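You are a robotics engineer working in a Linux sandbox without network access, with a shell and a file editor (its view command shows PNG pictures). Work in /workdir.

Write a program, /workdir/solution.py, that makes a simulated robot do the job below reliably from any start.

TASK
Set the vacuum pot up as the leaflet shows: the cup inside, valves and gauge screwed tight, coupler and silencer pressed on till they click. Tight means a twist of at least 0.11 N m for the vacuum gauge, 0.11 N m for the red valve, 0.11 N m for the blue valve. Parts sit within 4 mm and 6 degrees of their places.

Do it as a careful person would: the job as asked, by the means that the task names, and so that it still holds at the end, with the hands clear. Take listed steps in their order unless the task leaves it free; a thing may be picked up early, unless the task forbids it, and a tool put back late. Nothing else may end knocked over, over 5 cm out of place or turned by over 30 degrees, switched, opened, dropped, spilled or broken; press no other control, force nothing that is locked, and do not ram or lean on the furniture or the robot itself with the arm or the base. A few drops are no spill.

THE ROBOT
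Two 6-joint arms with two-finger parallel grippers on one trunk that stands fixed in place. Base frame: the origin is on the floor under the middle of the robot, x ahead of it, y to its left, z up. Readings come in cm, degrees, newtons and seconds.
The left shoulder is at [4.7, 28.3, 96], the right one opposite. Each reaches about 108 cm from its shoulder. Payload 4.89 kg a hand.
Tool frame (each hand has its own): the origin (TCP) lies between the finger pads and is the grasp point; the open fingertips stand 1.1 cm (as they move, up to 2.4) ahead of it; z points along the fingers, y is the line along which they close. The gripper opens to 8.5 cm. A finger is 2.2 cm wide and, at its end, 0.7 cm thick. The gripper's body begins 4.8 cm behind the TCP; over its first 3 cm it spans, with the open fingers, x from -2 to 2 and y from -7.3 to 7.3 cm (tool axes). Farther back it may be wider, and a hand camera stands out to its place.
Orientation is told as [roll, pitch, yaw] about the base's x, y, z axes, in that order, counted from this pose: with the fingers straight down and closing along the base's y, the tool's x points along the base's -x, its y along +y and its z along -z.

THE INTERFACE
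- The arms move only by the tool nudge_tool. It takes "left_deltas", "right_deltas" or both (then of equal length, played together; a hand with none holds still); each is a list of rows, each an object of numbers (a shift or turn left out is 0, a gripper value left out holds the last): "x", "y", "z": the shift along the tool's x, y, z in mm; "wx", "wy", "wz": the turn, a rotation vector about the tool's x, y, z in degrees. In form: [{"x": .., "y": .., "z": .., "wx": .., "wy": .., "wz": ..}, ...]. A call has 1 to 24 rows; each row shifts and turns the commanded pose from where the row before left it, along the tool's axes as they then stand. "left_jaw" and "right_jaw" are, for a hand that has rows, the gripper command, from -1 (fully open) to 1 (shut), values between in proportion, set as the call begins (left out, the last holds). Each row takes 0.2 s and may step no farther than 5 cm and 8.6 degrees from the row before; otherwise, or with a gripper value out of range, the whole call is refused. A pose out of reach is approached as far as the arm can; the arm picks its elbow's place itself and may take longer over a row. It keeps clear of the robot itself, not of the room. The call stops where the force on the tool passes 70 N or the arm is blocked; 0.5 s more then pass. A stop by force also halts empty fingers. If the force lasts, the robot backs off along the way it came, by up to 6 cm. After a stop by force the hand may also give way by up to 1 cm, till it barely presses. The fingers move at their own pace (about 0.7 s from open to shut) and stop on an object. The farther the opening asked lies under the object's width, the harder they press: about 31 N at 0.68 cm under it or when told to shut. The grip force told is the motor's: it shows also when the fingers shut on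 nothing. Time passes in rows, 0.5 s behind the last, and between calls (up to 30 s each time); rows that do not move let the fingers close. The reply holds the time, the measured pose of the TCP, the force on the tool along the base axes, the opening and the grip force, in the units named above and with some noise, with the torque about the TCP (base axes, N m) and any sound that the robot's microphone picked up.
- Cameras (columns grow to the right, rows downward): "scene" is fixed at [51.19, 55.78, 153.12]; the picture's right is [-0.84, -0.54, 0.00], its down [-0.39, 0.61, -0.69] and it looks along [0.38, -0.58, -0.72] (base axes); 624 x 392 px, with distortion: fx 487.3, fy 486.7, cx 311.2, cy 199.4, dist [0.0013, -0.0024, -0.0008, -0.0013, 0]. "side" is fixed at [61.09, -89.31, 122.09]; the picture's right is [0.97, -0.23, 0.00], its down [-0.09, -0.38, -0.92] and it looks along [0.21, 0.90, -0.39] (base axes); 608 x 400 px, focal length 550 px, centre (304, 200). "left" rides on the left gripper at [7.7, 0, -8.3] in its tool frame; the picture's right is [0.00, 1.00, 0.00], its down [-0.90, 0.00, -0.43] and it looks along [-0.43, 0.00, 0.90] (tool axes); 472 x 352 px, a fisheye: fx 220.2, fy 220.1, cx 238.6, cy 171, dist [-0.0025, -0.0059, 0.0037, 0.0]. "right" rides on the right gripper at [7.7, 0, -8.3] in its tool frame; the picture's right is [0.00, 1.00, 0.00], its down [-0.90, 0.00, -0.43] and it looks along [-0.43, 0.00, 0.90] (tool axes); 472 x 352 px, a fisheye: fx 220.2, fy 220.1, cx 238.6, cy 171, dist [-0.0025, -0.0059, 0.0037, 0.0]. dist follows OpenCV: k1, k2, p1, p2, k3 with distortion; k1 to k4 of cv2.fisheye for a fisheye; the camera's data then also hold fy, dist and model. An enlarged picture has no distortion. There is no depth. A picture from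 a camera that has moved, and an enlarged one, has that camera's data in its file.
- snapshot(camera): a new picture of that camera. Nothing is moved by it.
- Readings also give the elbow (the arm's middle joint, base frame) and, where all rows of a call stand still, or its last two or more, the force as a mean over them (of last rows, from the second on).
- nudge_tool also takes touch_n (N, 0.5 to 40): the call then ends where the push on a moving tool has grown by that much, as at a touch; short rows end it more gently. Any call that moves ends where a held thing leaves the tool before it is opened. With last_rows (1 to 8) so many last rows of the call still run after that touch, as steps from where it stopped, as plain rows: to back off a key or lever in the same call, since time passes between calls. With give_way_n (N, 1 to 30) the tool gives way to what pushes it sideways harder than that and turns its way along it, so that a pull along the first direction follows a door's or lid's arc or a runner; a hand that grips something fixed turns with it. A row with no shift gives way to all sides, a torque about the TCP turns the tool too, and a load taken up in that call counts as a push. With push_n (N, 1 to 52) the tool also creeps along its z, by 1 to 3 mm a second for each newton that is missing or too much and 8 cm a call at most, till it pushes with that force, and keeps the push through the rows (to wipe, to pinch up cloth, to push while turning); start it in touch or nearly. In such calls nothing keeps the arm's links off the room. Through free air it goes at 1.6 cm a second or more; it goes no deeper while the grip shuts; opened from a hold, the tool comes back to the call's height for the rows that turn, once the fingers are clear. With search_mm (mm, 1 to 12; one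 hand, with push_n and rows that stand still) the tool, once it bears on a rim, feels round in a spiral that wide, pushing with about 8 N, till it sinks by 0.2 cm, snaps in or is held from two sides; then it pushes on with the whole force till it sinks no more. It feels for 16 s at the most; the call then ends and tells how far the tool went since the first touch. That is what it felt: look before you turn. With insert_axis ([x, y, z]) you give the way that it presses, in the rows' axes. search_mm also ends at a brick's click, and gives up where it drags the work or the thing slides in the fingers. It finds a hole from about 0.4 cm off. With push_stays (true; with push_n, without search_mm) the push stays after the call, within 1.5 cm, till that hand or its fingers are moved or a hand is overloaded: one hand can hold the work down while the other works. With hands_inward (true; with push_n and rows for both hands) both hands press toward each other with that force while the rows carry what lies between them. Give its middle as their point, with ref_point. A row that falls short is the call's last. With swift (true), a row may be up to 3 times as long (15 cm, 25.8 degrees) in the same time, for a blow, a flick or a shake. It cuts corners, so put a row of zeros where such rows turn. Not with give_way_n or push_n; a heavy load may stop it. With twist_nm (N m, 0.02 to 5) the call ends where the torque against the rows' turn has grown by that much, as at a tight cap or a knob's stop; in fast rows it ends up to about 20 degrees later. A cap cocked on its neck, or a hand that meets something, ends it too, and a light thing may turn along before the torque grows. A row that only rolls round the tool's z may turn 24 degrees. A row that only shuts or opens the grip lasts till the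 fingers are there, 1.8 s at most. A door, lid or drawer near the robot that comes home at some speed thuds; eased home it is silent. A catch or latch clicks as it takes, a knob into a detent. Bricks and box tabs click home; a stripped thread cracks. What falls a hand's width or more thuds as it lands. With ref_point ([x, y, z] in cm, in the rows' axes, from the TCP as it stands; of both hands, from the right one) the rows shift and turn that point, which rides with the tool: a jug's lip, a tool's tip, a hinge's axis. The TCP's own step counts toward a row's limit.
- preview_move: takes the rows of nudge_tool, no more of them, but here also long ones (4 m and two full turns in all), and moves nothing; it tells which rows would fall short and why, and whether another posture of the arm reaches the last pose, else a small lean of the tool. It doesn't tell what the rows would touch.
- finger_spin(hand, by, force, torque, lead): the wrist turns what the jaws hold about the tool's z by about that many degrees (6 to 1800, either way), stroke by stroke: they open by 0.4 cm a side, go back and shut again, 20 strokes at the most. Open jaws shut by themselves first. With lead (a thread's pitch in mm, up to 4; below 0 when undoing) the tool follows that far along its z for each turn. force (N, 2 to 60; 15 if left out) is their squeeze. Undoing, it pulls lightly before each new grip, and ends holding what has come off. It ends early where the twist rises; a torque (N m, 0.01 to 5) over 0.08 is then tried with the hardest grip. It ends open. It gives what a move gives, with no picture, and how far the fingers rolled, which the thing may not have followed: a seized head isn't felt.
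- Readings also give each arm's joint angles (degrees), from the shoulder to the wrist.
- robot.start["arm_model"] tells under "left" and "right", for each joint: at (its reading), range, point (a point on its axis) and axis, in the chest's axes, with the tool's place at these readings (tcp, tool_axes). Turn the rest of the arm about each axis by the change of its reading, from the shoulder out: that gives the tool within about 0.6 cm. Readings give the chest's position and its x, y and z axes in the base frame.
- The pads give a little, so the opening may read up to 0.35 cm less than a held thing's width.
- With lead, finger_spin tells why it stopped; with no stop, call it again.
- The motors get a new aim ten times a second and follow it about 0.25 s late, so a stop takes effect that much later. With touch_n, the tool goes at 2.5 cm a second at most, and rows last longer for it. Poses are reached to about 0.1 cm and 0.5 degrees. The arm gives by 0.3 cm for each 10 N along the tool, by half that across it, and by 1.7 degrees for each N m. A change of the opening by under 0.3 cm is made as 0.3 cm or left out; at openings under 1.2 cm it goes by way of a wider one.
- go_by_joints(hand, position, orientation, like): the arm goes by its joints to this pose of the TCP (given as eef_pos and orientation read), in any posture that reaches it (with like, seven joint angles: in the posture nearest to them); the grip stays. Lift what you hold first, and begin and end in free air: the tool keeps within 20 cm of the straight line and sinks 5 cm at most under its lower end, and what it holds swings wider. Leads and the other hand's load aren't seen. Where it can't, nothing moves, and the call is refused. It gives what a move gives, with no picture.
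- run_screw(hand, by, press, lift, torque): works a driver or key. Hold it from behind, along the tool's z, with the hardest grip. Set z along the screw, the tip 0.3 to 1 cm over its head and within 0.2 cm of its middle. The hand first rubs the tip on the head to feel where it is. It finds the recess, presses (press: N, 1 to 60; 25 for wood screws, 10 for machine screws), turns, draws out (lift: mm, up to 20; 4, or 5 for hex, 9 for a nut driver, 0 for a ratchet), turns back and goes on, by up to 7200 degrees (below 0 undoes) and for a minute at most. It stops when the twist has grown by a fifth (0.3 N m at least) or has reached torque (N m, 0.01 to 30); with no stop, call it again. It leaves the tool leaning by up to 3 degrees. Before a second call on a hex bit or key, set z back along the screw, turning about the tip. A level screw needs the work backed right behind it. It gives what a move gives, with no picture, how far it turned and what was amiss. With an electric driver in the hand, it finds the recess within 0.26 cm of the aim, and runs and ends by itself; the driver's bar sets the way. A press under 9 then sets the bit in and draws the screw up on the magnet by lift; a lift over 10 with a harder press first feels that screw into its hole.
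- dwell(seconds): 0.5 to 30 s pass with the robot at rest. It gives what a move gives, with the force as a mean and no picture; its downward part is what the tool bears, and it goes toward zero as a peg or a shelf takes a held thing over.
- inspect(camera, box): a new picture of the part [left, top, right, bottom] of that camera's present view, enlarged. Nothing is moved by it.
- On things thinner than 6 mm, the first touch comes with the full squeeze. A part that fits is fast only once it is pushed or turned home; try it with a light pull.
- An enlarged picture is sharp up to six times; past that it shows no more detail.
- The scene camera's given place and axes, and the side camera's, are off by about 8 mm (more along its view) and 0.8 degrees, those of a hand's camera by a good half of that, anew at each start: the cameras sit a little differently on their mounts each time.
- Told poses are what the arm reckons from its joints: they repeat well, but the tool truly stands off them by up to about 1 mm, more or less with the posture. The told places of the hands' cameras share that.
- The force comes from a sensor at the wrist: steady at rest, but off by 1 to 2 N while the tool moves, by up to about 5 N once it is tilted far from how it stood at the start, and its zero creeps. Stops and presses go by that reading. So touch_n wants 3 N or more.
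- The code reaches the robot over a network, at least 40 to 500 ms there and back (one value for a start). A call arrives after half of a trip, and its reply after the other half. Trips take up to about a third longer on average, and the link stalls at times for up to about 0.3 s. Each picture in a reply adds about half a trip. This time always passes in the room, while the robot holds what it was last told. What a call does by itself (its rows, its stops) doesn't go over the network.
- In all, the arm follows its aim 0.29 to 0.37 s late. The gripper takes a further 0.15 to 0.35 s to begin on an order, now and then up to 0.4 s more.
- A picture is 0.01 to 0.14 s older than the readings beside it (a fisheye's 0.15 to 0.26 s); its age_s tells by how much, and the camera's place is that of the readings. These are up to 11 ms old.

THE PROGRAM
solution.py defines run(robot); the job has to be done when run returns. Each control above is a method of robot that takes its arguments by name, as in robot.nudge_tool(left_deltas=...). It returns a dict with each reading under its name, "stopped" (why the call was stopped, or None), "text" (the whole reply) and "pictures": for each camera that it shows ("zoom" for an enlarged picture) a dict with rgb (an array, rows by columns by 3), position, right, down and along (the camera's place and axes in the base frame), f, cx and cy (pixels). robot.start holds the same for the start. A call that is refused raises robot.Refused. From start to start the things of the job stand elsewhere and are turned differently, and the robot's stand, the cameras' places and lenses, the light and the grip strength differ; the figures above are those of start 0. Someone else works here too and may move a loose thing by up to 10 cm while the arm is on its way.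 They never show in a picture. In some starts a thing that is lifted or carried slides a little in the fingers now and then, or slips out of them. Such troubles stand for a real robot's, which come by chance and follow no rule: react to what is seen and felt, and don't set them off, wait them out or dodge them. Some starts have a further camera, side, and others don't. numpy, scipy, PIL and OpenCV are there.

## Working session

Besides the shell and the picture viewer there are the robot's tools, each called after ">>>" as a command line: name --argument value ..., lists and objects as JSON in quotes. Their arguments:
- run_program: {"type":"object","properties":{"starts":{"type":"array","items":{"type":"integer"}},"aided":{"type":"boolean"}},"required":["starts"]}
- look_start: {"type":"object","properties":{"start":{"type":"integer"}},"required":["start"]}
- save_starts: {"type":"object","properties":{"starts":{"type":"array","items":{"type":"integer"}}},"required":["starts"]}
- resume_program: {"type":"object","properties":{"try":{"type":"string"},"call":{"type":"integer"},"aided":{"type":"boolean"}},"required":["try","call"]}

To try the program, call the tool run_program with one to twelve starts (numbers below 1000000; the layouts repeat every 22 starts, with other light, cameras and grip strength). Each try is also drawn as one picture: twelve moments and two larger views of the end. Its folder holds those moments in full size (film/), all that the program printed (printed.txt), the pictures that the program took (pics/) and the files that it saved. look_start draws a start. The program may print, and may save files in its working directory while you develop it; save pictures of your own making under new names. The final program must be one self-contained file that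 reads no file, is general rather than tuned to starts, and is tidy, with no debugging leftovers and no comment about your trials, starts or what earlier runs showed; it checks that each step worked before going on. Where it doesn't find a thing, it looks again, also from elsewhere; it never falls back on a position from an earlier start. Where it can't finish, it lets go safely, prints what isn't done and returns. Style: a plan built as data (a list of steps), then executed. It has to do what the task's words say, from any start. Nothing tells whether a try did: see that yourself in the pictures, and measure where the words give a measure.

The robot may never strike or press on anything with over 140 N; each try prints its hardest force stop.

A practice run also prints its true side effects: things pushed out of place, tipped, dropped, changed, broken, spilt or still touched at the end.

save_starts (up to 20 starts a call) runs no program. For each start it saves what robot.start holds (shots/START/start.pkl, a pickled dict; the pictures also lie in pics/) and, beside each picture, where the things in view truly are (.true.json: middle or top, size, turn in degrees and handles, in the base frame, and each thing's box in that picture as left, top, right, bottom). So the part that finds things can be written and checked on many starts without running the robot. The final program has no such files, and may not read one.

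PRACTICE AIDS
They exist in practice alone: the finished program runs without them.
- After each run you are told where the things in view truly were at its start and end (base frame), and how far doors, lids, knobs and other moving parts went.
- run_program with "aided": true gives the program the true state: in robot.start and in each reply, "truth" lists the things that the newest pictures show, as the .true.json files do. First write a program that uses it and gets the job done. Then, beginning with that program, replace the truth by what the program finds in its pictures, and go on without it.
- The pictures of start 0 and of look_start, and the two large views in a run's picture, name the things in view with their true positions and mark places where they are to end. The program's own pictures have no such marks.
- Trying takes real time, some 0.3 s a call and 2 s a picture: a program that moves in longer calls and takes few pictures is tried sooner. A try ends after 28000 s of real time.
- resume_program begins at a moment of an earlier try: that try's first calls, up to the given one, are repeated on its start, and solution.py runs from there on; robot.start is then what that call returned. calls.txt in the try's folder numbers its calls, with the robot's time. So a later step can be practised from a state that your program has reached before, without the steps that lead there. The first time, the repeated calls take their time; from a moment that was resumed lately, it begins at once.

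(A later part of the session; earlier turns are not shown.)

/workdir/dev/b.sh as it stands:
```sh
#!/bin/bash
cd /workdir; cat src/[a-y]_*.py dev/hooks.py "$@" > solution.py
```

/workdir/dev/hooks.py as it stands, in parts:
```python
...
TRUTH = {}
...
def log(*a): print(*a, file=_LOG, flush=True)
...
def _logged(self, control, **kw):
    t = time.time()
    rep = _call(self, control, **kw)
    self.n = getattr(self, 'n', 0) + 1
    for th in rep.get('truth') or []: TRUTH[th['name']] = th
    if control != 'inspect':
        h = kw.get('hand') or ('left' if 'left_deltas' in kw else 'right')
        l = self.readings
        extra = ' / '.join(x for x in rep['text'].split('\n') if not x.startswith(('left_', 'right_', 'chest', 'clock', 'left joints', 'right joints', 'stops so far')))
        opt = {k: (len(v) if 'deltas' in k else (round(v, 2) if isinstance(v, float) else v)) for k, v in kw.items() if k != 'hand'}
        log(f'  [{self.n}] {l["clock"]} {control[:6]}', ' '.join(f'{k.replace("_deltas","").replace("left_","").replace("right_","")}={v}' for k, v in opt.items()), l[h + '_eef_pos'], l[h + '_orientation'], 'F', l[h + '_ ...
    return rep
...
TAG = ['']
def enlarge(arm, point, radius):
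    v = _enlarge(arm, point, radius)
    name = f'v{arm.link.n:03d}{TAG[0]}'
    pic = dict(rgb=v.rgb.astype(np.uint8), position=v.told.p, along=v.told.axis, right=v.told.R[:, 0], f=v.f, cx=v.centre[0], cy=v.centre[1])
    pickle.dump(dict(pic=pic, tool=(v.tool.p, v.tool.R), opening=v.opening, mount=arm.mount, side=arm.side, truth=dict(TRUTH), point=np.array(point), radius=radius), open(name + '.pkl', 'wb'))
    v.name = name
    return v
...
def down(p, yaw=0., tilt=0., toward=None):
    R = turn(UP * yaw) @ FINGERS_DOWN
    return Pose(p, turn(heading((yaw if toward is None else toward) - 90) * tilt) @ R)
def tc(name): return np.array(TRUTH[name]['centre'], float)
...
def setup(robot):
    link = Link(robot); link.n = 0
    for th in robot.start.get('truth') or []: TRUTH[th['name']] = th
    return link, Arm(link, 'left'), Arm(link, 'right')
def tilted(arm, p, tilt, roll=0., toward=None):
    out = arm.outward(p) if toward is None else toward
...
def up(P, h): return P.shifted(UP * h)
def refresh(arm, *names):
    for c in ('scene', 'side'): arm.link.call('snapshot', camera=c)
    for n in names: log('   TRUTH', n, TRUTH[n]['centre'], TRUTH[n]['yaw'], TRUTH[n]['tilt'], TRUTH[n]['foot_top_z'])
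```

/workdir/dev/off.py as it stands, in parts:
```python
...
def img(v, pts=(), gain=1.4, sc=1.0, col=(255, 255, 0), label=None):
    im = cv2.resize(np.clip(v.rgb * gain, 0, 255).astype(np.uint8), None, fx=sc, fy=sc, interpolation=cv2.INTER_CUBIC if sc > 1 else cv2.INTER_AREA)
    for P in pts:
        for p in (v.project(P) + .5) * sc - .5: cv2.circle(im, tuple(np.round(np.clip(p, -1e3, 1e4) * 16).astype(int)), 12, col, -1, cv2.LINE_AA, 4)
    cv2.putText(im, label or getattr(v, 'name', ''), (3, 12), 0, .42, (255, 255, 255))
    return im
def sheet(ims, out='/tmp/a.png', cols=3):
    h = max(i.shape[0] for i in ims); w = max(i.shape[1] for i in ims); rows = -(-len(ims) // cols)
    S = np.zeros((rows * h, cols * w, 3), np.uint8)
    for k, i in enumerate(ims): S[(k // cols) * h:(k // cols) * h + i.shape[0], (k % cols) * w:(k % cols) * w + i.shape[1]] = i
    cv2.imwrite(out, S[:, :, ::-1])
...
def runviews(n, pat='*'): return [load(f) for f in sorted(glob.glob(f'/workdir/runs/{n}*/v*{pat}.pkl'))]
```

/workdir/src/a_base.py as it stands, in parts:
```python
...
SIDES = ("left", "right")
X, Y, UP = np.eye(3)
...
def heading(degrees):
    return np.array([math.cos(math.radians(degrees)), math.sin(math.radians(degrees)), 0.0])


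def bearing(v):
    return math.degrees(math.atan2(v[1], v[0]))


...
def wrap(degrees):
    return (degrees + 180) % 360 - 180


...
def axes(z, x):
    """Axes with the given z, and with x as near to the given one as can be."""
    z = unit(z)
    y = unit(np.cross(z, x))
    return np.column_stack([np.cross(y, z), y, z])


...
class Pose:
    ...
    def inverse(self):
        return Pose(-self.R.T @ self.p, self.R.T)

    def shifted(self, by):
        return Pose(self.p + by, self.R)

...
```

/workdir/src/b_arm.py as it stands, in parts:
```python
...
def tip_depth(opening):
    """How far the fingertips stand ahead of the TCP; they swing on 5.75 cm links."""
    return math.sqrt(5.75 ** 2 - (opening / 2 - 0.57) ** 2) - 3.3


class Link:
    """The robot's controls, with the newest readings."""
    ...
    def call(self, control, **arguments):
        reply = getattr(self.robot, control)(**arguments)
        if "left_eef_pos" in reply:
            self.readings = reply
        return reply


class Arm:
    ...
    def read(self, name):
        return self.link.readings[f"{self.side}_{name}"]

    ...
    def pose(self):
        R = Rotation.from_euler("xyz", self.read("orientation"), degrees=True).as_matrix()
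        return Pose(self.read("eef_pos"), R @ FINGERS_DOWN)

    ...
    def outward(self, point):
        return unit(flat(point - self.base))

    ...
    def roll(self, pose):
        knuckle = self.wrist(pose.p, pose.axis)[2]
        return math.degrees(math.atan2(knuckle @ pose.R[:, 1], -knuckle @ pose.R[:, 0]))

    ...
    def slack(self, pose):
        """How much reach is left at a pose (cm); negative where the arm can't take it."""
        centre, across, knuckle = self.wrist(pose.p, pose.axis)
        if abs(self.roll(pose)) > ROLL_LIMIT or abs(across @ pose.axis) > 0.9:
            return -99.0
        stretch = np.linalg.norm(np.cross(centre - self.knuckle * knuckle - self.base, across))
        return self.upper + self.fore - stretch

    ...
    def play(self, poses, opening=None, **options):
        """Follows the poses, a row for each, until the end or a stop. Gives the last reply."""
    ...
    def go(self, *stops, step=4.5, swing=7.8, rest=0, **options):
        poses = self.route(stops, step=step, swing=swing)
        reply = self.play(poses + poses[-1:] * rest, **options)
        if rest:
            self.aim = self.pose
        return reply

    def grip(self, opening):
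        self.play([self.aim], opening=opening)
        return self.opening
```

```bash
cd /workdir; cat > dev/e7.py <<'E'
def stud(k): 
    t = TRUTH['pot lid']; return np.array([*t['centre'][:2], t['foot_top_z'][0]]) + 4.5 * heading(t['yaw'] + dict(black=90, blue=210, red=330)[k])
def run(robot):
    link, L, R = setup(robot); refresh(R, 'pot lid', 'vacuum pot')
    lid = tc('pot lid'); pot = tc('vacuum pot')
    g = down([lid[0], lid[1], 78.0], 5)
    R.go(up(g, 4), opening=4, rest=2); R.go(g, step=2); R.grip(0)
    q = down([pot[0], pot[1], 78.0 + 8.9], wrap(bearing(-R.outward(pot)) - 90))
    R.go(up(g, 12), step=3, rest=2); refresh(R, 'pot lid')
    R.go(up(q, 3), up(q, 1.5), step=3, rest=2); refresh(R, 'pot lid')
    R.go(up(q, -.5), step=.4, touch_n=10); refresh(R, 'pot lid', 'gasket')
    R.grip(4); R.go(up(R.aim, 6), rest=2)
    refresh(R, 'pot lid', 'gasket', 'vacuum pot', 'silicone cup', 'vacuum gauge')
    c = tc('vacuum gauge'); g = down([c[0], c[1], 80.3 + .3], 20)
    R.go(up(g, 13), up(g, 4), opening=7, rest=2); R.go(g, step=2); R.grip(0)
    s = stud('black'); log('stud', s)
    q = down(s + UP * (2.65 + 5.7), 20); log(R.slack(up(q, 3)))
    R.go(up(g, 14), step=3, rest=2); refresh(R, 'vacuum gauge')
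    R.go(up(q, 3), up(q, .8), step=3, rest=2); refresh(R, 'vacuum gauge')
    R.go(up(q, -1), step=.2, touch_n=4); refresh(R, 'vacuum gauge')
    R.play([R.aim] * 3, push_n=6); refresh(R, 'vacuum gauge')
E
dev/b.sh dev/e7.py; tail -3 runs/008_start0/calls.txt
```

```text
51 74.2 s nudge_tool
52 74.4 s snapshot
53 74.8 s snapshot
```

>>> resume_program --try "008_start0" --call 51 --aided true

```text
start 0: the program ran to its end; ended at 116 s after 33 calls; force stops 0; side effects: vp gauge is still touched; picture: runs/009_start0/film.png
truly, at the start (base frame, cm): vacuum pot middle [94.4, -8.1, 78.2], turned 49.0 degrees; silicone cup middle [72.9, 21.2, 77.0], turned 102.0 degrees; gasket middle [88.6, 19.0, 74.9], turned -84.0 degrees; pot lid middle [94.1, -31.5, 75.8], turned 5.0 degrees; red valve middle [70.5, -6.1, 75.2], turned -161.0 degrees; blue valve middle [71.0, 10.8, 75.0], turned 170.0 degrees; vacuum gauge middle [76.9, 2.4, 77.6], turned -69.0 degrees; hose coupler middle [75.3, -29.8, 75.0], turned -14.0 degrees; silencer middle [78.1, -31.6, 74.8], turned -57.0 degrees; fittings board middle [75.3, -12.0, 74.9], turned -90.0 degrees
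truly, at the end (base frame, cm): vacuum pot middle [86.0, -12.4, 78.2], turned 50.0 degrees; silicone cup middle [86.0, -12.4, 77.9], turned 102.0 degrees; gasket middle [86.0, -12.4, 82.7], turned -102.0 degrees; pot lid middle [85.9, -12.2, 84.7], turned 110.0 degrees; red valve middle [70.5, -6.1, 75.2], turned -161.0 degrees; blue valve middle [71.0, 10.8, 75.0], turned 170.0 degrees; vacuum gauge middle [81.7, -13.8, 87.6], turned -69.0 degrees; hose coupler middle [75.3, -29.8, 75.0], turned -14.0 degrees; silencer middle [78.1, -31.6, 74.8], turned -57.0 degrees; fittings board middle [75.3, -12.0, 74.9], turned -90.0 degrees; thumb nut middle [87.5, 57.0, 85.3], turned -90.0 degrees; vacuum pot leaflet middle [117.9, -6.0, 87.3], turned -90.0 degrees; clogged roller middle [87.5, 57.0, 80.7], turned -90.0 degrees; scrap tray middle [80.0, 69.0, 75.6], turned -90.0 degrees
```

```bash
cd /workdir; cat runs/009_start0/log.txt | grep -v snapsh | cut -c1-260; tail -3 runs/009_start0/calls.txt
```

```text
   TRUTH pot lid [94.1, -31.7, 85.8] 5.0 0 [84.0, 87.6]
   TRUTH vacuum pot [86.0, -12.4, 78.2] 50.0 0 [74.0, 82.5]
  [3] 77.0 nudge_ right=4 jaw=0.06 [94.09, -31.66, 82.02] [-0.2, 0.0, 4.9] F [-0.1, -0.2, -0.1] M [0.04, -0.03, 0.02] w 4.06 0.0 | 
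  [4] 78.9 nudge_ right=3 [94.12, -31.73, 78.04] [0.2, 0.3, 4.9] F [0.0, -0.6, -0.2] M [0.09, -0.02, 0.01] w 4.06 0.1 | 
  [5] 80.4 nudge_ right=1 jaw=1.0 [94.13, -31.75, 78.04] [0.2, 0.3, 4.9] F [-0.5, -0.4, -0.2] M [0.32, -0.1, 0.04] w 2.42 31.1 | 
  [6] 82.4 nudge_ right=6 [94.14, -31.73, 90.05] [0.2, 0.3, 4.9] F [-0.2, -0.3, -4.0] M [0.06, -0.02, -0.01] w 2.42 30.3 | 
   TRUTH pot lid [94.1, -31.7, 87.8] 5.0 0 [86.0, 89.6]
  [9] 87.6 nudge_ right=17 [86.0, -12.44, 88.3] [-0.1, 0.1, 110.6] F [-0.2, -0.1, -3.3] M [0.0, -0.06, 0.03] w 2.42 30.7 | 
   TRUTH pot lid [85.9, -12.4, 86.0] 111.0 0 [84.2, 87.9]
  [12] 90.6 nudge_ right=5 touch_n=10 [85.92, -12.37, 86.94] [0.1, 0.2, 110.2] F [0.5, 0.1, -1.5] M [-0.03, 0.06, 0.01] w 2.42 30.5 | stopped in row 5 (right hand): the force on the tool changed by as much as was asked; the commanded pose now lies on the row's
   TRUTH pot lid [85.9, -12.3, 84.7] 110.0 0 [82.9, 86.5]
   TRUTH gasket [86.0, -12.4, 82.7] -102.0 0 [81.8, 83.6]
  [15] 92.7 nudge_ right=1 jaw=0.06 [85.92, -12.37, 86.95] [0.0, 0.1, 110.2] F [0.1, -0.3, 0.3] M [0.05, 0.01, 0.01] w 4.06 0.1 | 
  [16] 94.5 nudge_ right=4 [85.88, -12.41, 92.92] [0.1, 0.1, 110.2] F [0.0, 0.1, -0.2] M [0.0, 0.01, 0.01] w 4.06 0.0 | 
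   TRUTH pot lid [85.9, -12.3, 84.7] 110.0 0 [82.9, 86.5]
   TRUTH gasket [86.0, -12.4, 82.7] -102.0 0 [81.8, 83.6]
   TRUTH vacuum pot [86.0, -12.4, 78.2] 50.0 0 [74.0, 82.5]
   TRUTH silicone cup [86.0, -12.4, 77.9] 102.0 0 [74.9, 80.9]
   TRUTH vacuum gauge [76.9, 2.4, 77.6] -69.0 0 [74.9, 80.3]
  [19] 99.4 nudge_ right=16 jaw=-0.65 [76.92, 2.36, 84.6] [0.3, 0.0, 20.0] F [-0.1, -0.2, 0.2] M [0.04, -0.01, 0.02] w 7.06 0.0 | 
  [20] 100.9 nudge_ right=3 [76.93, 2.4, 80.64] [-0.2, -0.1, 20.0] F [-0.4, -0.3, 0.2] M [0.03, -0.07, 0.01] w 7.06 0.1 | 
  [21] 103.2 nudge_ right=1 jaw=1.0 [76.86, 2.45, 80.67] [-0.2, -0.1, 20.0] F [-0.4, -0.1, 2.6] M [0.01, -0.05, -0.01] w 4.99 30.9 | 
stud [ 81.67 -13.84  82.9 ]
8.567397427230588
  [22] 105.5 nudge_ right=7 [76.86, 2.43, 94.62] [-0.2, -0.1, 20.0] F [-0.3, -0.4, -1.1] M [0.06, -0.04, 0.0] w 4.99 31.1 | 
   TRUTH vacuum gauge [76.9, 2.4, 91.5] -69.0 1 [88.8, 94.3]
  [25] 108.9 nudge_ right=9 [81.69, -13.82, 92.05] [-0.2, -0.1, 20.0] F [-0.1, 0.1, -0.6] M [-0.02, -0.02, 0.01] w 4.99 31.1 | 
   TRUTH vacuum gauge [81.7, -13.8, 89.0] -69.0 1 [86.2, 91.7]
  [28] 112.5 nudge_ right=10 touch_n=4 [81.72, -13.87, 90.7] [0.5, -0.1, 20.0] F [-0.6, -0.6, 0.4] M [0.14, -0.07, -0.01] w 4.99 31.0 | stopped in row 10 (right hand): the force on the tool changed by as much as was asked; the commanded pose now lies on the ro
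   TRUTH vacuum gauge [81.7, -13.8, 87.6] -69.0 0 [84.9, 90.3]
  [31] 114.7 nudge_ right=3 push_n=6 [81.72, -13.87, 90.7] [0.5, -0.1, 20.0] F [-0.8, -0.9, 5.6] M [0.15, 0.1, 0.0] w 4.99 30.1 | 
   TRUTH vacuum gauge [81.7, -13.8, 87.6] -69.0 0 [84.9, 90.3]
82 114.7 s nudge_tool
83 115.0 s snapshot
84 115.4 s snapshot
```

```bash
cd /workdir; cat > dev/e8.py <<'E'
def run(robot):
    link, L, R = setup(robot)
    R.grip(6.5); link.call('dwell', seconds=2); refresh(R, 'vacuum gauge', 'pot lid')
    for k in range(3):
        rep = link.call('finger_spin', hand='right', by=720, force=15, torque=0.15, lead=1.0); log(rep['text'][:60], rep['stopped'])
        refresh(R, 'vacuum gauge', 'pot lid', 'gasket', 'vacuum pot')
    R.aim = R.pose; R.go(up(R.aim, 6), opening=7)
E
dev/b.sh dev/e8.py; sed -i "s/extra\[:330\]/extra[:700]/" dev/hooks.py; dev/b.sh dev/e8.py
```

```text
(no output)
```

>>> resume_program --try "009_start0" --call 82 --aided true

```text
start 0: the program ran to its end; ended at 233 s after 14 calls; force stops 0; side effects: none; picture: runs/010_start0/film.png
truly, at the start (base frame, cm): vacuum pot middle [94.4, -8.1, 78.2], turned 49.0 degrees; silicone cup middle [72.9, 21.2, 77.0], turned 102.0 degrees; gasket middle [88.6, 19.0, 74.9], turned -84.0 degrees; pot lid middle [94.1, -31.5, 75.8], turned 5.0 degrees; red valve middle [70.5, -6.1, 75.2], turned -161.0 degrees; blue valve middle [71.0, 10.8, 75.0], turned 170.0 degrees; vacuum gauge middle [76.9, 2.4, 77.6], turned -69.0 degrees; hose coupler middle [75.3, -29.8, 75.0], turned -14.0 degrees; silencer middle [78.1, -31.6, 74.8], turned -57.0 degrees; fittings board middle [75.3, -12.0, 74.9], turned -90.0 degrees
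truly, at the end (base frame, cm): vacuum pot middle [86.1, -12.4, 78.2], turned 50.0 degrees; silicone cup middle [86.0, -12.4, 77.9], turned 102.0 degrees; gasket middle [86.1, -12.5, 82.7], turned -104.0 degrees; pot lid middle [86.0, -12.6, 84.7], turned 106.0 degrees; red valve middle [70.5, -6.1, 75.2], turned -161.0 degrees; blue valve middle [71.0, 10.8, 75.0], turned 170.0 degrees; vacuum gauge middle [81.7, -13.8, 87.3], turned -68.0 degrees; hose coupler middle [75.3, -29.8, 75.0], turned -14.0 degrees; silencer middle [78.1, -31.6, 74.8], turned -57.0 degrees; fittings board middle [75.3, -12.0, 74.9], turned -90.0 degrees; thumb nut middle [87.5, 57.0, 85.3], turned -90.0 degrees; clogged roller middle [87.5, 57.0, 80.7], turned -90.0 degrees; vacuum pot leaflet middle [117.9, -6.0, 87.3], turned -90.0 degrees; scrap tray middle [80.0, 69.0, 75.6], turned -90.0 degrees
```

```bash
cd /workdir; cat runs/010_start0/log.txt | grep -v snapsh | cut -c1-900; tail -3 runs/010_start0/calls.txt
```

```text
  [1] 116.7 nudge_ right=1 jaw=-0.53 [81.72, -13.84, 90.69] [0.5, -0.1, 20.0] F [-0.1, -0.1, 0.0] M [0.01, -0.02, 0.0] w 6.47 0.2 | 
  [2] 119.5 dwell seconds=2 [81.72, -13.84, 90.69] [0.5, -0.1, 20.0] F [-0.4, -0.5, 0.2] M [0.06, -0.06, 0.0] w 6.47 0.1 | 
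   TRUTH vacuum gauge [81.7, -13.8, 87.6] -69.0 0 [84.9, 90.3]
   TRUTH pot lid [85.9, -12.2, 84.7] 110.0 0 [82.9, 86.5]
  [5] 175.1 finger by=720 force=15 torque=0.15 lead=1.0 [81.72, -13.83, 90.67] [0.7, -0.2, 20.5] F [-0.3, 0.1, 0.3] M [0.0, -0.03, 0.0] w 7.41 0.1 | fingers rolled: 720.0 / strokes: 6
clock: 175.1
left_eef_pos: [62.26, 41.92, 104.31]
left_orien None
   TRUTH vacuum gauge [81.7, -13.8, 87.4] -69.0 0 [84.7, 90.1]
   TRUTH pot lid [85.9, -12.3, 84.7] 110.0 0 [82.9, 86.5]
   TRUTH gasket [86.0, -12.4, 82.7] -102.0 0 [81.8, 83.6]
   TRUTH vacuum pot [86.0, -12.4, 78.2] 50.0 0 [74.0, 82.5]
  [8] 216.9 finger by=720 force=15 torque=0.15 lead=1.0 [81.75, -13.85, 90.71] [0.9, 0.1, 24.6] F [-0.1, 0.3, 0.1] M [-0.03, 0.01, 0.0] w 7.41 0.1 | fingers rolled: 341.0 / strokes: 5 / stopped: the twist at the wrist rose to the torque asked for
clock: 216.9
left_eef_pos: [62.26, 41.92, 104.31]
left_orien the twist at the wrist rose to the torque asked for
   TRUTH vacuum gauge [81.7, -13.8, 87.3] -65.0 0 [84.6, 90.0]
   TRUTH pot lid [86.0, -12.6, 84.7] 106.0 0 [82.9, 86.5]
   TRUTH gasket [86.1, -12.5, 82.7] -104.0 0 [81.8, 83.6]
   TRUTH vacuum pot [86.1, -12.4, 78.2] 50.0 0 [74.0, 82.5]
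  [11] 231.2 finger by=720 force=15 torque=0.15 lead=1.0 [81.75, -13.86, 90.74] [0.8, 0.1, 23.3] F [0.4, -0.1, 0.1] M [0.02, 0.06, 0.01] w 7.41 0.0 | fingers rolled: 0.0 / strokes: 2 / stopped: the twist at the wrist rose to the torque asked for
clock: 231.2
left_eef_pos: [62.26, 41.92, 104.31]
left_orien the twist at the wrist rose to the torque asked for
   TRUTH vacuum gauge [81.7, -13.8, 87.3] -68.0 0 [84.6, 90.0]
   TRUTH pot lid [86.0, -12.6, 84.7] 106.0 0 [82.9, 86.5]
   TRUTH gasket [86.1, -12.5, 82.7] -104.0 0 [81.8, 83.6]
   TRUTH vacuum pot [86.1, -12.4, 78.2] 50.0 0 [74.0, 82.5]
  [14] 233.2 nudge_ right=2 jaw=-0.65 [81.72, -13.87, 96.77] [0.8, 0.0, 23.3] F [-0.3, -0.4, -0.8] M [0.06, -0.01, -0.01] w 6.98 0.2 | 
94 231.5 s snapshot
95 231.8 s snapshot
96 233.2 s nudge_tool
```

```bash
cd /workdir; cat > dev/e9.py <<'E'
def run(robot):
    link, L, R = setup(robot)
    for tq in (.2, .25, .3, .4, .5, .7):
        rep = link.call('finger_spin', hand='right', by=120, force=15, torque=tq, lead=1.0)
        refresh(R, 'vacuum gauge', 'pot lid', 'gasket', 'vacuum pot')
    R.aim = R.pose; R.go(up(R.aim, 6), opening=7)
E
dev/b.sh dev/e9.py
```

```text
(no output)
```

>>> resume_program --try "010_start0" --call 93 --aided true

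```text
start 0: the program ran to its end; ended at 318 s after 19 calls; force stops 0; side effects: vp red on the floor; picture: runs/011_start0/film.png
truly, at the start (base frame, cm): vacuum pot middle [94.4, -8.1, 78.2], turned 49.0 degrees; silicone cup middle [72.9, 21.2, 77.0], turned 102.0 degrees; gasket middle [88.6, 19.0, 74.9], turned -84.0 degrees; pot lid middle [94.1, -31.5, 75.8], turned 5.0 degrees; red valve middle [70.5, -6.1, 75.2], turned -161.0 degrees; blue valve middle [71.0, 10.8, 75.0], turned 170.0 degrees; vacuum gauge middle [76.9, 2.4, 77.6], turned -69.0 degrees; hose coupler middle [75.3, -29.8, 75.0], turned -14.0 degrees; silencer middle [78.1, -31.6, 74.8], turned -57.0 degrees; fittings board middle [75.3, -12.0, 74.9], turned -90.0 degrees
truly, at the end (base frame, cm): vacuum pot middle [79.0, -18.1, 78.2], turned -63.0 degrees; silicone cup middle [79.1, -18.2, 77.9], turned -10.0 degrees; gasket middle [79.0, -18.0, 82.7], turned 128.0 degrees; pot lid middle [78.9, -17.9, 84.7], turned -38.0 degrees; red valve middle [69.9, -8.8, 1.0], turned -147.0 degrees; blue valve middle [71.0, 10.8, 75.0], turned 170.0 degrees; vacuum gauge middle [81.7, -14.4, 87.3], turned 142.0 degrees; hose coupler middle [75.3, -29.8, 75.0], turned -14.0 degrees; silencer middle [78.1, -31.6, 74.8], turned -57.0 degrees; fittings board middle [70.7, -11.3, 74.9], turned -107.0 degrees; thumb nut middle [87.5, 57.0, 85.3], turned -90.0 degrees; clogged roller middle [87.5, 57.0, 80.7], turned -90.0 degrees; vacuum pot leaflet middle [117.9, -6.0, 87.3], turned -90.0 degrees; scrap tray middle [80.0, 69.0, 75.6], turned -90.0 degrees
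```

```bash
cd /workdir; cat runs/011_start0/log.txt | grep -v snapsh | cut -c1-400
```

```text
  [1] 245.4 finger by=120 force=15 torque=0.2 lead=1.0 [81.69, -13.66, 90.83] [1.0, -0.2, 15.4] F [-0.2, -0.1, -0.1] M [0.01, -0.02, 0.01] w 7.41 0.0 | fingers rolled: 1.0 / strokes: 2 / stopped: the twist at the wrist rose to the torque asked for
   TRUTH vacuum gauge [81.6, -13.5, 87.3] -77.0 0 [84.6, 90.0]
   TRUTH pot lid [86.1, -12.6, 84.7] 101.0 0 [82.9, 86.5]
   TRUTH gasket [86.1, -12.5, 82.7] -105.0 0 [81.8, 83.6]
   TRUTH vacuum pot [86.1, -12.4, 78.2] 49.0 0 [74.0, 82.5]
  [4] 260.1 finger by=120 force=15 torque=0.25 lead=1.0 [81.64, -13.3, 90.96] [1.2, -0.4, 8.9] F [-0.2, 0.1, -0.3] M [0.0, -0.01, 0.0] w 7.41 0.1 | fingers rolled: 1.0 / strokes: 2 / stopped: the twist at the wrist rose to the torque asked for
   TRUTH vacuum gauge [81.7, -13.2, 87.3] -84.0 0 [84.6, 90.0]
   TRUTH pot lid [86.1, -12.8, 84.7] 95.0 0 [82.9, 86.5]
   TRUTH gasket [86.2, -12.6, 82.7] -106.0 0 [81.8, 83.6]
   TRUTH vacuum pot [86.2, -12.6, 78.2] 48.0 0 [74.0, 82.5]
  [7] 274.7 finger by=120 force=15 torque=0.3 lead=1.0 [81.69, -13.01, 91.1] [1.5, -0.5, 1.6] F [-0.2, 0.3, 0.1] M [-0.03, -0.01, 0.0] w 7.41 0.2 | fingers rolled: 1.0 / strokes: 2 / stopped: the twist at the wrist rose to the torque asked for
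   TRUTH vacuum gauge [81.7, -12.9, 87.3] -90.0 0 [84.6, 90.0]
   TRUTH pot lid [86.2, -13.0, 84.7] 89.0 0 [82.9, 86.5]
   TRUTH gasket [86.3, -12.8, 82.7] -109.0 0 [81.8, 83.6]
   TRUTH vacuum pot [86.3, -12.8, 78.2] 46.0 0 [74.0, 82.5]
  [10] 289.6 finger by=120 force=15 torque=0.4 lead=1.0 [81.67, -12.79, 91.19] [1.6, -0.9, -6.7] F [0.0, 0.0, -0.1] M [0.0, 0.0, 0.0] w 7.41 0.0 | fingers rolled: 5.0 / strokes: 2 / stopped: the twist at the wrist rose to the torque asked for
   TRUTH vacuum gauge [82.0, -12.8, 87.3] -93.0 0 [84.6, 90.0]
   TRUTH pot lid [86.5, -13.2, 84.7] 84.0 0 [82.9, 86.5]
   TRUTH gasket [86.5, -13.1, 82.7] -114.0 0 [81.8, 83.6]
   TRUTH vacuum pot [86.4, -13.0, 78.2] 44.0 0 [74.0, 82.5]
  [13] 304.8 finger by=120 force=15 torque=0.5 lead=1.0 [81.81, -12.48, 91.29] [2.0, -0.4, -22.8] F [-0.3, 0.2, 0.1] M [-0.04, -0.05, -0.01] w 7.37 0.1 | fingers rolled: 12.0 / strokes: 2 / stopped: the twist at the wrist rose to the torque asked for
   TRUTH vacuum gauge [82.3, -12.6, 87.3] -103.0 0 [84.6, 90.0]
   TRUTH pot lid [86.6, -13.8, 84.7] 75.0 0 [82.9, 86.5]
   TRUTH gasket [86.8, -13.7, 82.7] -125.0 0 [81.8, 83.6]
   TRUTH vacuum pot [86.9, -13.6, 78.2] 36.0 0 [74.0, 82.5]
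  [16] 315.6 finger by=120 force=15 torque=0.7 lead=1.0 [82.06, -13.81, 91.39] [-0.5, 1.9, -142.6] F [0.2, 0.0, -0.4] M [0.02, 0.03, -0.01] w 7.41 0.1 | heard: thud / fingers rolled: 120.0 / strokes: 2
   TRUTH vacuum gauge [81.7, -14.4, 87.3] 142.0 0 [84.6, 90.0]
   TRUTH pot lid [78.9, -17.9, 84.7] -38.0 0 [82.9, 86.5]
   TRUTH gasket [79.0, -18.0, 82.7] 128.0 0 [81.8, 83.6]
   TRUTH vacuum pot [79.0, -18.1, 78.2] -63.0 0 [74.0, 82.5]
  [19] 318.3 nudge_ right=2 jaw=-0.65 [82.09, -13.83, 97.39] [-0.5, 1.9, -142.6] F [-0.4, 0.0, -0.3] M [0.01, -0.04, -0.01] w 6.98 0.1 | 
```

```bash
cd /workdir/dev; python3 -c "
from off import *
ims=[]
for t in ('silencer','hosecoupler','redvalve','bluevalve'):
    for n in range(10):
        ims.append(img(runviews(f'006_start{n}',t)[0],sc=.36,gain=1.2,label=str(n)))
sheet(ims,cols=10)
"
```

```text
(no output)
```

View /tmp/a.png

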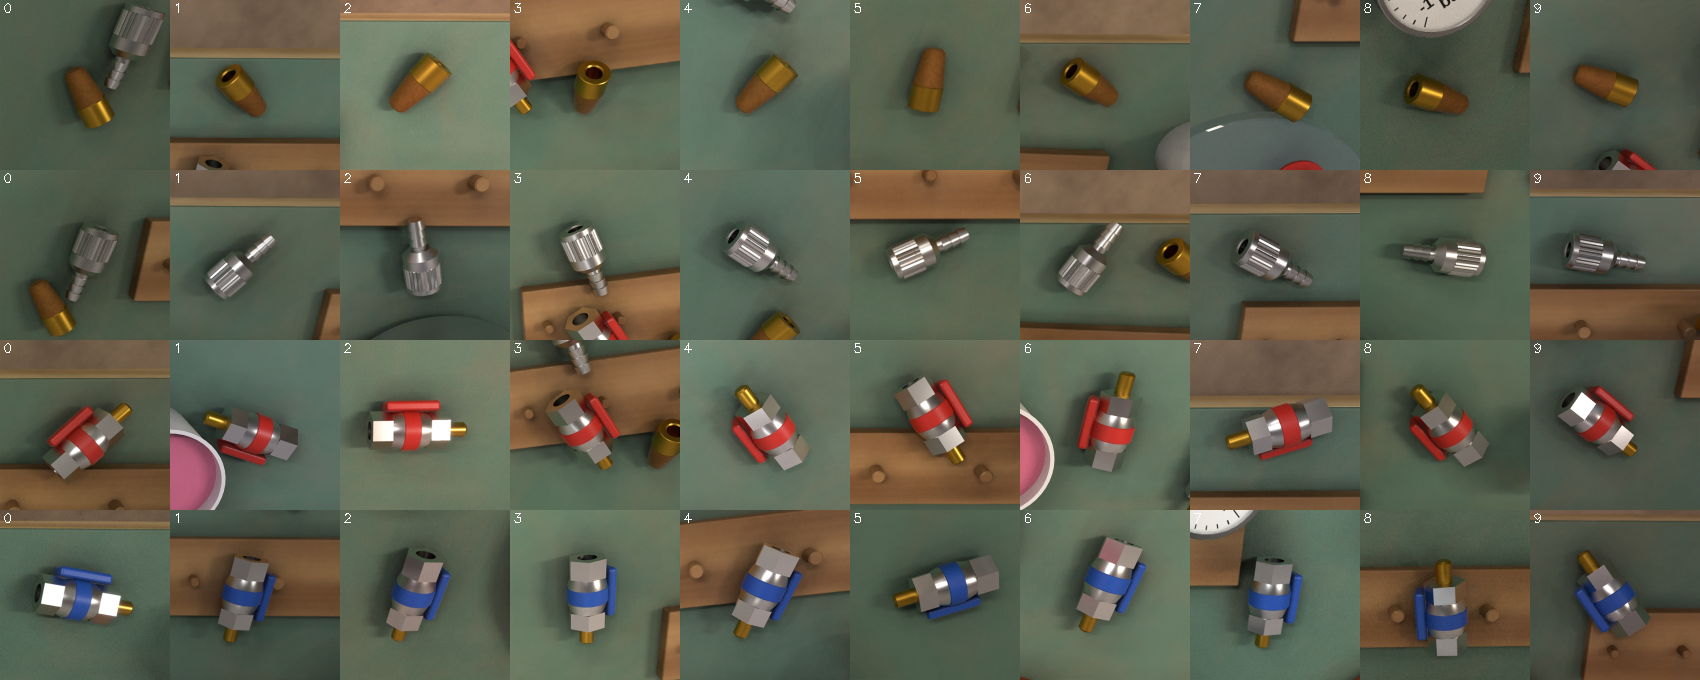

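```bash
cd /workdir; cat >> dev/hooks.py <<'E'
def stud(k): 
    t = TRUTH['pot lid']; return np.array([*t['centre'][:2], t['foot_top_z'][0]]) + 4.5 * heading(t['yaw'] + dict(black=90, blue=210, red=330)[k])
def snap(arm, name, point=None, r=5):
    TAG[0] = name; return enlarge(arm, arm.pose([0, 0, 2]) if point is None else point, r)
E
cat > dev/e10.py <<'E'
def run(robot):
    link, L, R = setup(robot); refresh(R, 'pot lid')
    R.go(up(R.aim, 8), down([62, -42, 104]))
    a = heading(80); part = Pose(np.array([71.3, 10.75, 74.95]) - 2.7 * a, axes(a, UP))
    al = math.radians(30)
    z = -UP * math.cos(al) - a * math.sin(al)
    tip = part([0, 0, 2.2]) - UP * .22
    g = Pose(tip - z * tip_depth(2.8), axes(z, a)); log('pick', L.slack(g), L.roll(g))
    hold = part.inverse() @ g
    L.go(up(g, 14), up(g, 4), opening=4.5, rest=2); L.go(g, step=1.5); L.grip(0)
    L.go(up(g, 14), step=3, rest=2); refresh(L, 'blue valve'); snap(L, 'hand')
    s = stud('black'); log(s)
    seat = Pose(s + UP * 2.0, axes(UP, heading(-35 + 180)))
    q = seat @ hold; log('place', L.slack(q), L.roll(q), q.axis)
    L.go(up(q, 8), up(q, 1.2), rest=2); refresh(L, 'blue valve'); snap(L, 'hover')
    L.go(up(q, -.3), step=.2, touch_n=4); refresh(L, 'blue valve')
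    L.play([L.aim] * 3, push_n=10, search_mm=4, insert_axis=[float(v) for v in -L.aim.R[2]]); refresh(L, 'blue valve')
    L.grip(4.5); refresh(L, 'blue valve')
    L.go(L.aim.shifted(-5 * L.aim.axis), step=2); L.go(up(L.aim, 8), down([62, 42, 104])); refresh(L, 'blue valve', 'pot lid')
    g = down(s + UP * (2.0 + 3.9 + tip_depth(2)), 20)
    R.go(up(g, 10), up(g, 3), opening=4, rest=2); R.go(g, step=1); snap(R, 'spin'); R.grip(0); refresh(R, 'blue valve')
    rep = link.call('finger_spin', hand='right', by=1440, force=15, torque=0.17, lead=1.0); refresh(R, 'blue valve', 'pot lid')
    snap(R, 'spun')
E
dev/b.sh dev/e10.py; sed -n 66,71p runs/009_start0/calls.txt
```

```text
66 92.7 s nudge_tool
67 94.5 s nudge_tool
68 94.8 s snapshot
69 95.2 s snapshot
70 99.4 s nudge_tool
71 100.9 s nudge_tool
```

>>> resume_program --try "009_start0" --call 67 --aided true

```text
start 0: the program crashed; ended at 111 s after 9 calls; force stops 0; side effects: vp blue is still touched; picture: runs/012_start0/film.png
truly, at the start (base frame, cm): vacuum pot middle [94.4, -8.1, 78.2], turned 49.0 degrees; silicone cup middle [72.9, 21.2, 77.0], turned 102.0 degrees; gasket middle [88.6, 19.0, 74.9], turned -84.0 degrees; pot lid middle [94.1, -31.5, 75.8], turned 5.0 degrees; red valve middle [70.5, -6.1, 75.2], turned -161.0 degrees; blue valve middle [71.0, 10.8, 75.0], turned 170.0 degrees; vacuum gauge middle [76.9, 2.4, 77.6], turned -69.0 degrees; hose coupler middle [75.3, -29.8, 75.0], turned -14.0 degrees; silencer middle [78.1, -31.6, 74.8], turned -57.0 degrees; fittings board middle [75.3, -12.0, 74.9], turned -90.0 degrees
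truly, at the end (base frame, cm): vacuum pot middle [86.0, -12.4, 78.2], turned 50.0 degrees; silicone cup middle [86.0, -12.4, 77.9], turned 102.0 degrees; gasket middle [86.0, -12.4, 82.7], turned -102.0 degrees; pot lid middle [94.2, -31.7, 75.8], turned 5.0 degrees; red valve middle [70.5, -6.1, 75.2], turned -161.0 degrees; blue valve middle [71.3, 10.6, 89.0], turned 170.0 degrees; vacuum gauge middle [76.9, 2.4, 77.6], turned -69.0 degrees; hose coupler middle [75.3, -29.8, 75.0], turned -14.0 degrees; silencer middle [78.1, -31.6, 74.8], turned -57.0 degrees; fittings board middle [75.3, -12.0, 74.9], turned -90.0 degrees
Traceback (most recent call last):
  File "solution.py", line 485, in run
    L.go(up(g, 14), step=3, rest=2); refresh(L, 'blue valve'); snap(L, 'hand')
                                                               ~~~~^^^^^^^^^^^
  File "solution.py", line 474, in snap
    TAG[0] = name; return enlarge(arm, arm.pose([0, 0, 2]) if point is None else point, r)
                          ~~~~~~~^^^^^^^^^^^^^^^^^^^^^^^^^^^^^^^^^^^^^^^^^^^^^^^^^^^^^^^^^
  File "solution.py", line 442, in enlarge
    v = _enlarge(arm, point, radius)
  File "solution.py", line 310, in enlarge
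    lens = arm.link.robot.start["pictures"][arm.side]
           ~~~~~~~~~~~~~~~~~~~~~~~~~~~~~~~~^^^^^^^^^^
KeyError: 'left'
```

```bash
cd /workdir; cat runs/012_start0/log.txt | grep -v snapsh | cut -c1-500; cd dev; python3 -c "
from off import *
sheet([img(v,sc=.7) for v in runviews('012_start0')],cols=4)"
```

```text
   TRUTH pot lid [94.2, -31.7, 75.8] 5.0 0 [74.0, 77.6]
  [3] 99.1 nudge_ right=18 [61.9, -41.93, 104.02] [0.0, -0.2, 0.0] F [0.1, -0.2, 0.1] M [0.04, 0.03, 0.0] w 4.02 0.2 | 
pick 22.882899282657014 96.44844190388486
  [4] 104.0 nudge_ left=19 jaw=-0.06 [71.4, 11.47, 80.72] [-0.3, -30.0, -99.8] F [0.4, 0.2, 0.0] M [-0.05, 0.04, -0.01] w 4.52 0.1 | 
  [5] 105.4 nudge_ left=3 [71.42, 11.46, 76.87] [0.4, -30.0, -100.2] F [0.7, 0.4, 0.1] M [-0.05, 0.06, -0.03] w 4.52 0.1 | 
  [6] 107.8 nudge_ left=1 jaw=1.0 [71.42, 11.47, 76.87] [0.4, -30.0, -100.2] F [0.6, 0.3, 0.4] M [-0.05, 0.06, -0.02] w 2.81 31.2 | 
  [7] 110.1 nudge_ left=7 [71.33, 11.42, 90.8] [0.4, -30.0, -100.2] F [0.3, 0.6, -1.2] M [-0.11, 0.07, -0.01] w 2.81 30.5 | 
   TRUTH blue valve [71.3, 10.6, 89.0] 170.0 90 [87.6, 90.3]Traceback (most recent call last):
  File "<string>", line 3, in <module>
    sheet([img(v,sc=.7) for v in runviews('012_start0')],cols=4)
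    ~~~~~^^^^^^^^^^^^^^^^^^^^^^^^^^^^^^^^^^^^^^^^^^^^^^^^^^^^^^^
  File "/workdir/dev/off.py", line 19, in sheet
    h = max(i.shape[0] for i in ims); w = max(i.shape[1] for i in ims); rows = -(-len(ims) // cols)
ValueError: max() iterable argument is empty
```

View /tmp/a.png

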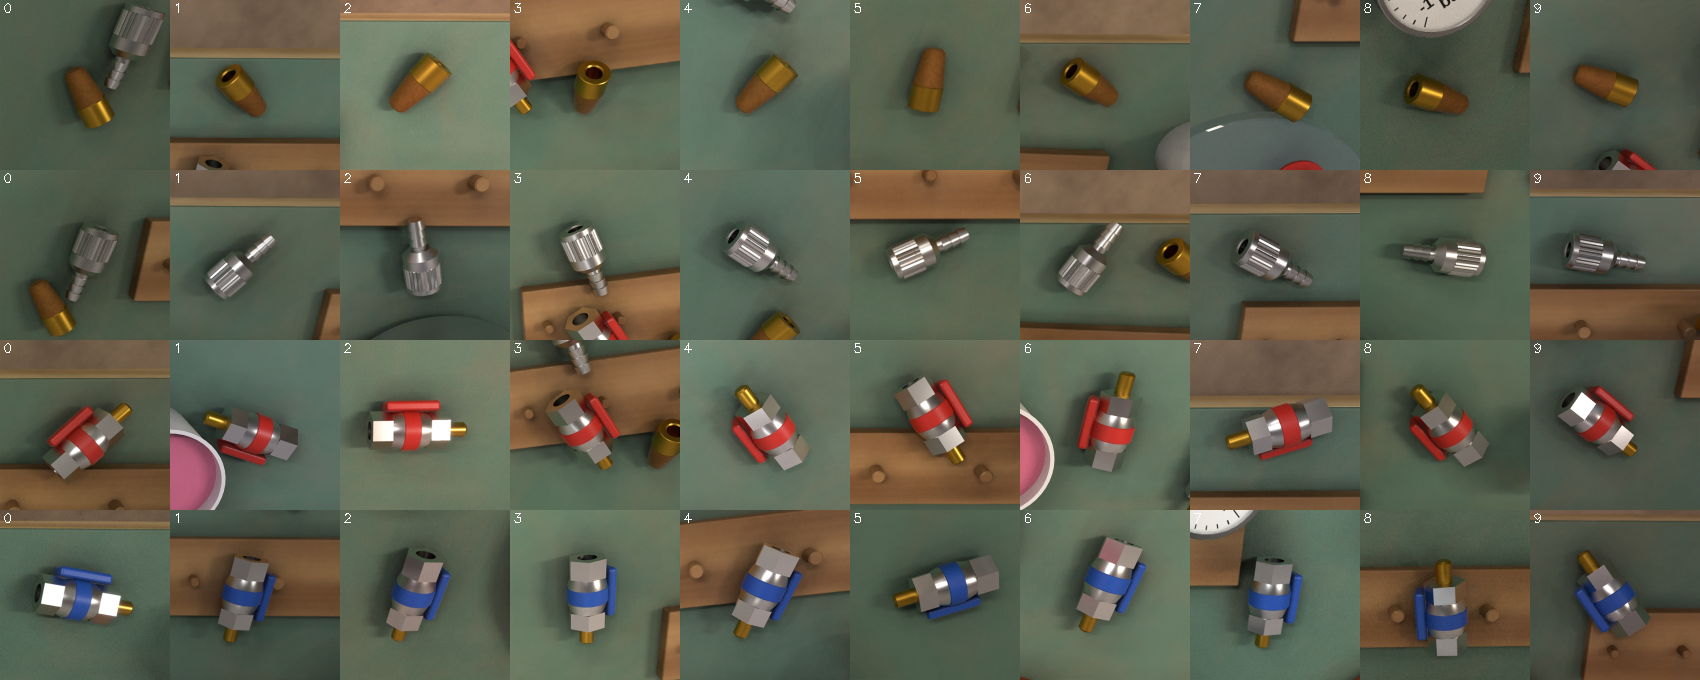

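```bash
cd /workdir; python3 - <<'E'
s=open('dev/hooks.py').read()
s=s.replace("""    link = Link(robot); link.n = 0
""","""    link = Link(robot); link.n = 0
    for side in SIDES:
        if side not in robot.start['pictures']: robot.start['pictures'][side] = robot.snapshot(camera=side)['pictures'][side]
""")
s+='''
def lid_on(R, yaw):
    for k in range(4):
        refresh(R, 'pot lid', 'vacuum pot'); lid = tc('pot lid'); pot = tc('vacuum pot')
        if lid[2] > 80: return
        g = down([lid[0], lid[1], 78.0], wrap(TRUTH['pot lid']['yaw']))
        R.go(up(g, 14), up(g, 4), opening=4, rest=2); R.go(g, step=2); R.grip(0)
        q = down([pot[0], pot[1], 78.0 + 8.9], yaw)
        if R.go(up(g, 12), up(q, 3), up(q, 1.5), step=3, rest=2)['stopped']: continue
        R.go(up(q, -.5), step=.4, touch_n=10); R.grip(4); R.go(up(R.aim, 6), rest=2)
'''
open('dev/hooks.py','w').write(s)
s=open('dev/e10.py').read()
s=s.replace("refresh(R, 'pot lid')\n    R.go(up(R.aim, 8)","lid_on(R, 110)\n    R.go(up(R.aim, 8)")
open('dev/e10.py','w').write(s)
E
dev/b.sh dev/e10.py
```

```text
(no output)
```

>>> resume_program --try "007_start0" --call 35 --aided true

```text
start 0: the program ran to its end; ended at 204 s after 55 calls; force stops 0; side effects: none; picture: runs/013_start0/film.png
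truly, at the start (base frame, cm): vacuum pot middle [94.4, -8.1, 78.2], turned 49.0 degrees; silicone cup middle [72.9, 21.2, 77.0], turned 102.0 degrees; gasket middle [88.6, 19.0, 74.9], turned -84.0 degrees; pot lid middle [94.1, -31.5, 75.8], turned 5.0 degrees; red valve middle [70.5, -6.1, 75.2], turned -161.0 degrees; blue valve middle [71.0, 10.8, 75.0], turned 170.0 degrees; vacuum gauge middle [76.9, 2.4, 77.6], turned -69.0 degrees; hose coupler middle [75.3, -29.8, 75.0], turned -14.0 degrees; silencer middle [78.1, -31.6, 74.8], turned -57.0 degrees; fittings board middle [75.3, -12.0, 74.9], turned -90.0 degrees
truly, at the end (base frame, cm): vacuum pot middle [86.0, -12.4, 78.2], turned 50.0 degrees; silicone cup middle [86.0, -12.4, 77.9], turned 102.0 degrees; gasket middle [86.0, -12.4, 82.7], turned -102.0 degrees; pot lid middle [85.9, -12.4, 84.7], turned 110.0 degrees; red valve middle [70.5, -6.1, 75.2], turned -161.0 degrees; blue valve middle [81.7, -13.6, 87.3], turned 157.0 degrees; vacuum gauge middle [76.9, 2.4, 77.6], turned -69.0 degrees; hose coupler middle [75.3, -29.8, 75.0], turned -14.0 degrees; silencer middle [78.1, -31.6, 74.8], turned -57.0 degrees; fittings board middle [75.3, -12.0, 74.9], turned -90.0 degrees; thumb nut middle [87.5, 57.0, 85.3], turned -90.0 degrees; vacuum pot leaflet middle [117.9, -6.0, 87.3], turned -90.0 degrees; clogged roller middle [87.5, 57.0, 80.7], turned -90.0 degrees; scrap tray middle [80.0, 69.0, 75.6], turned -90.0 degrees
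```

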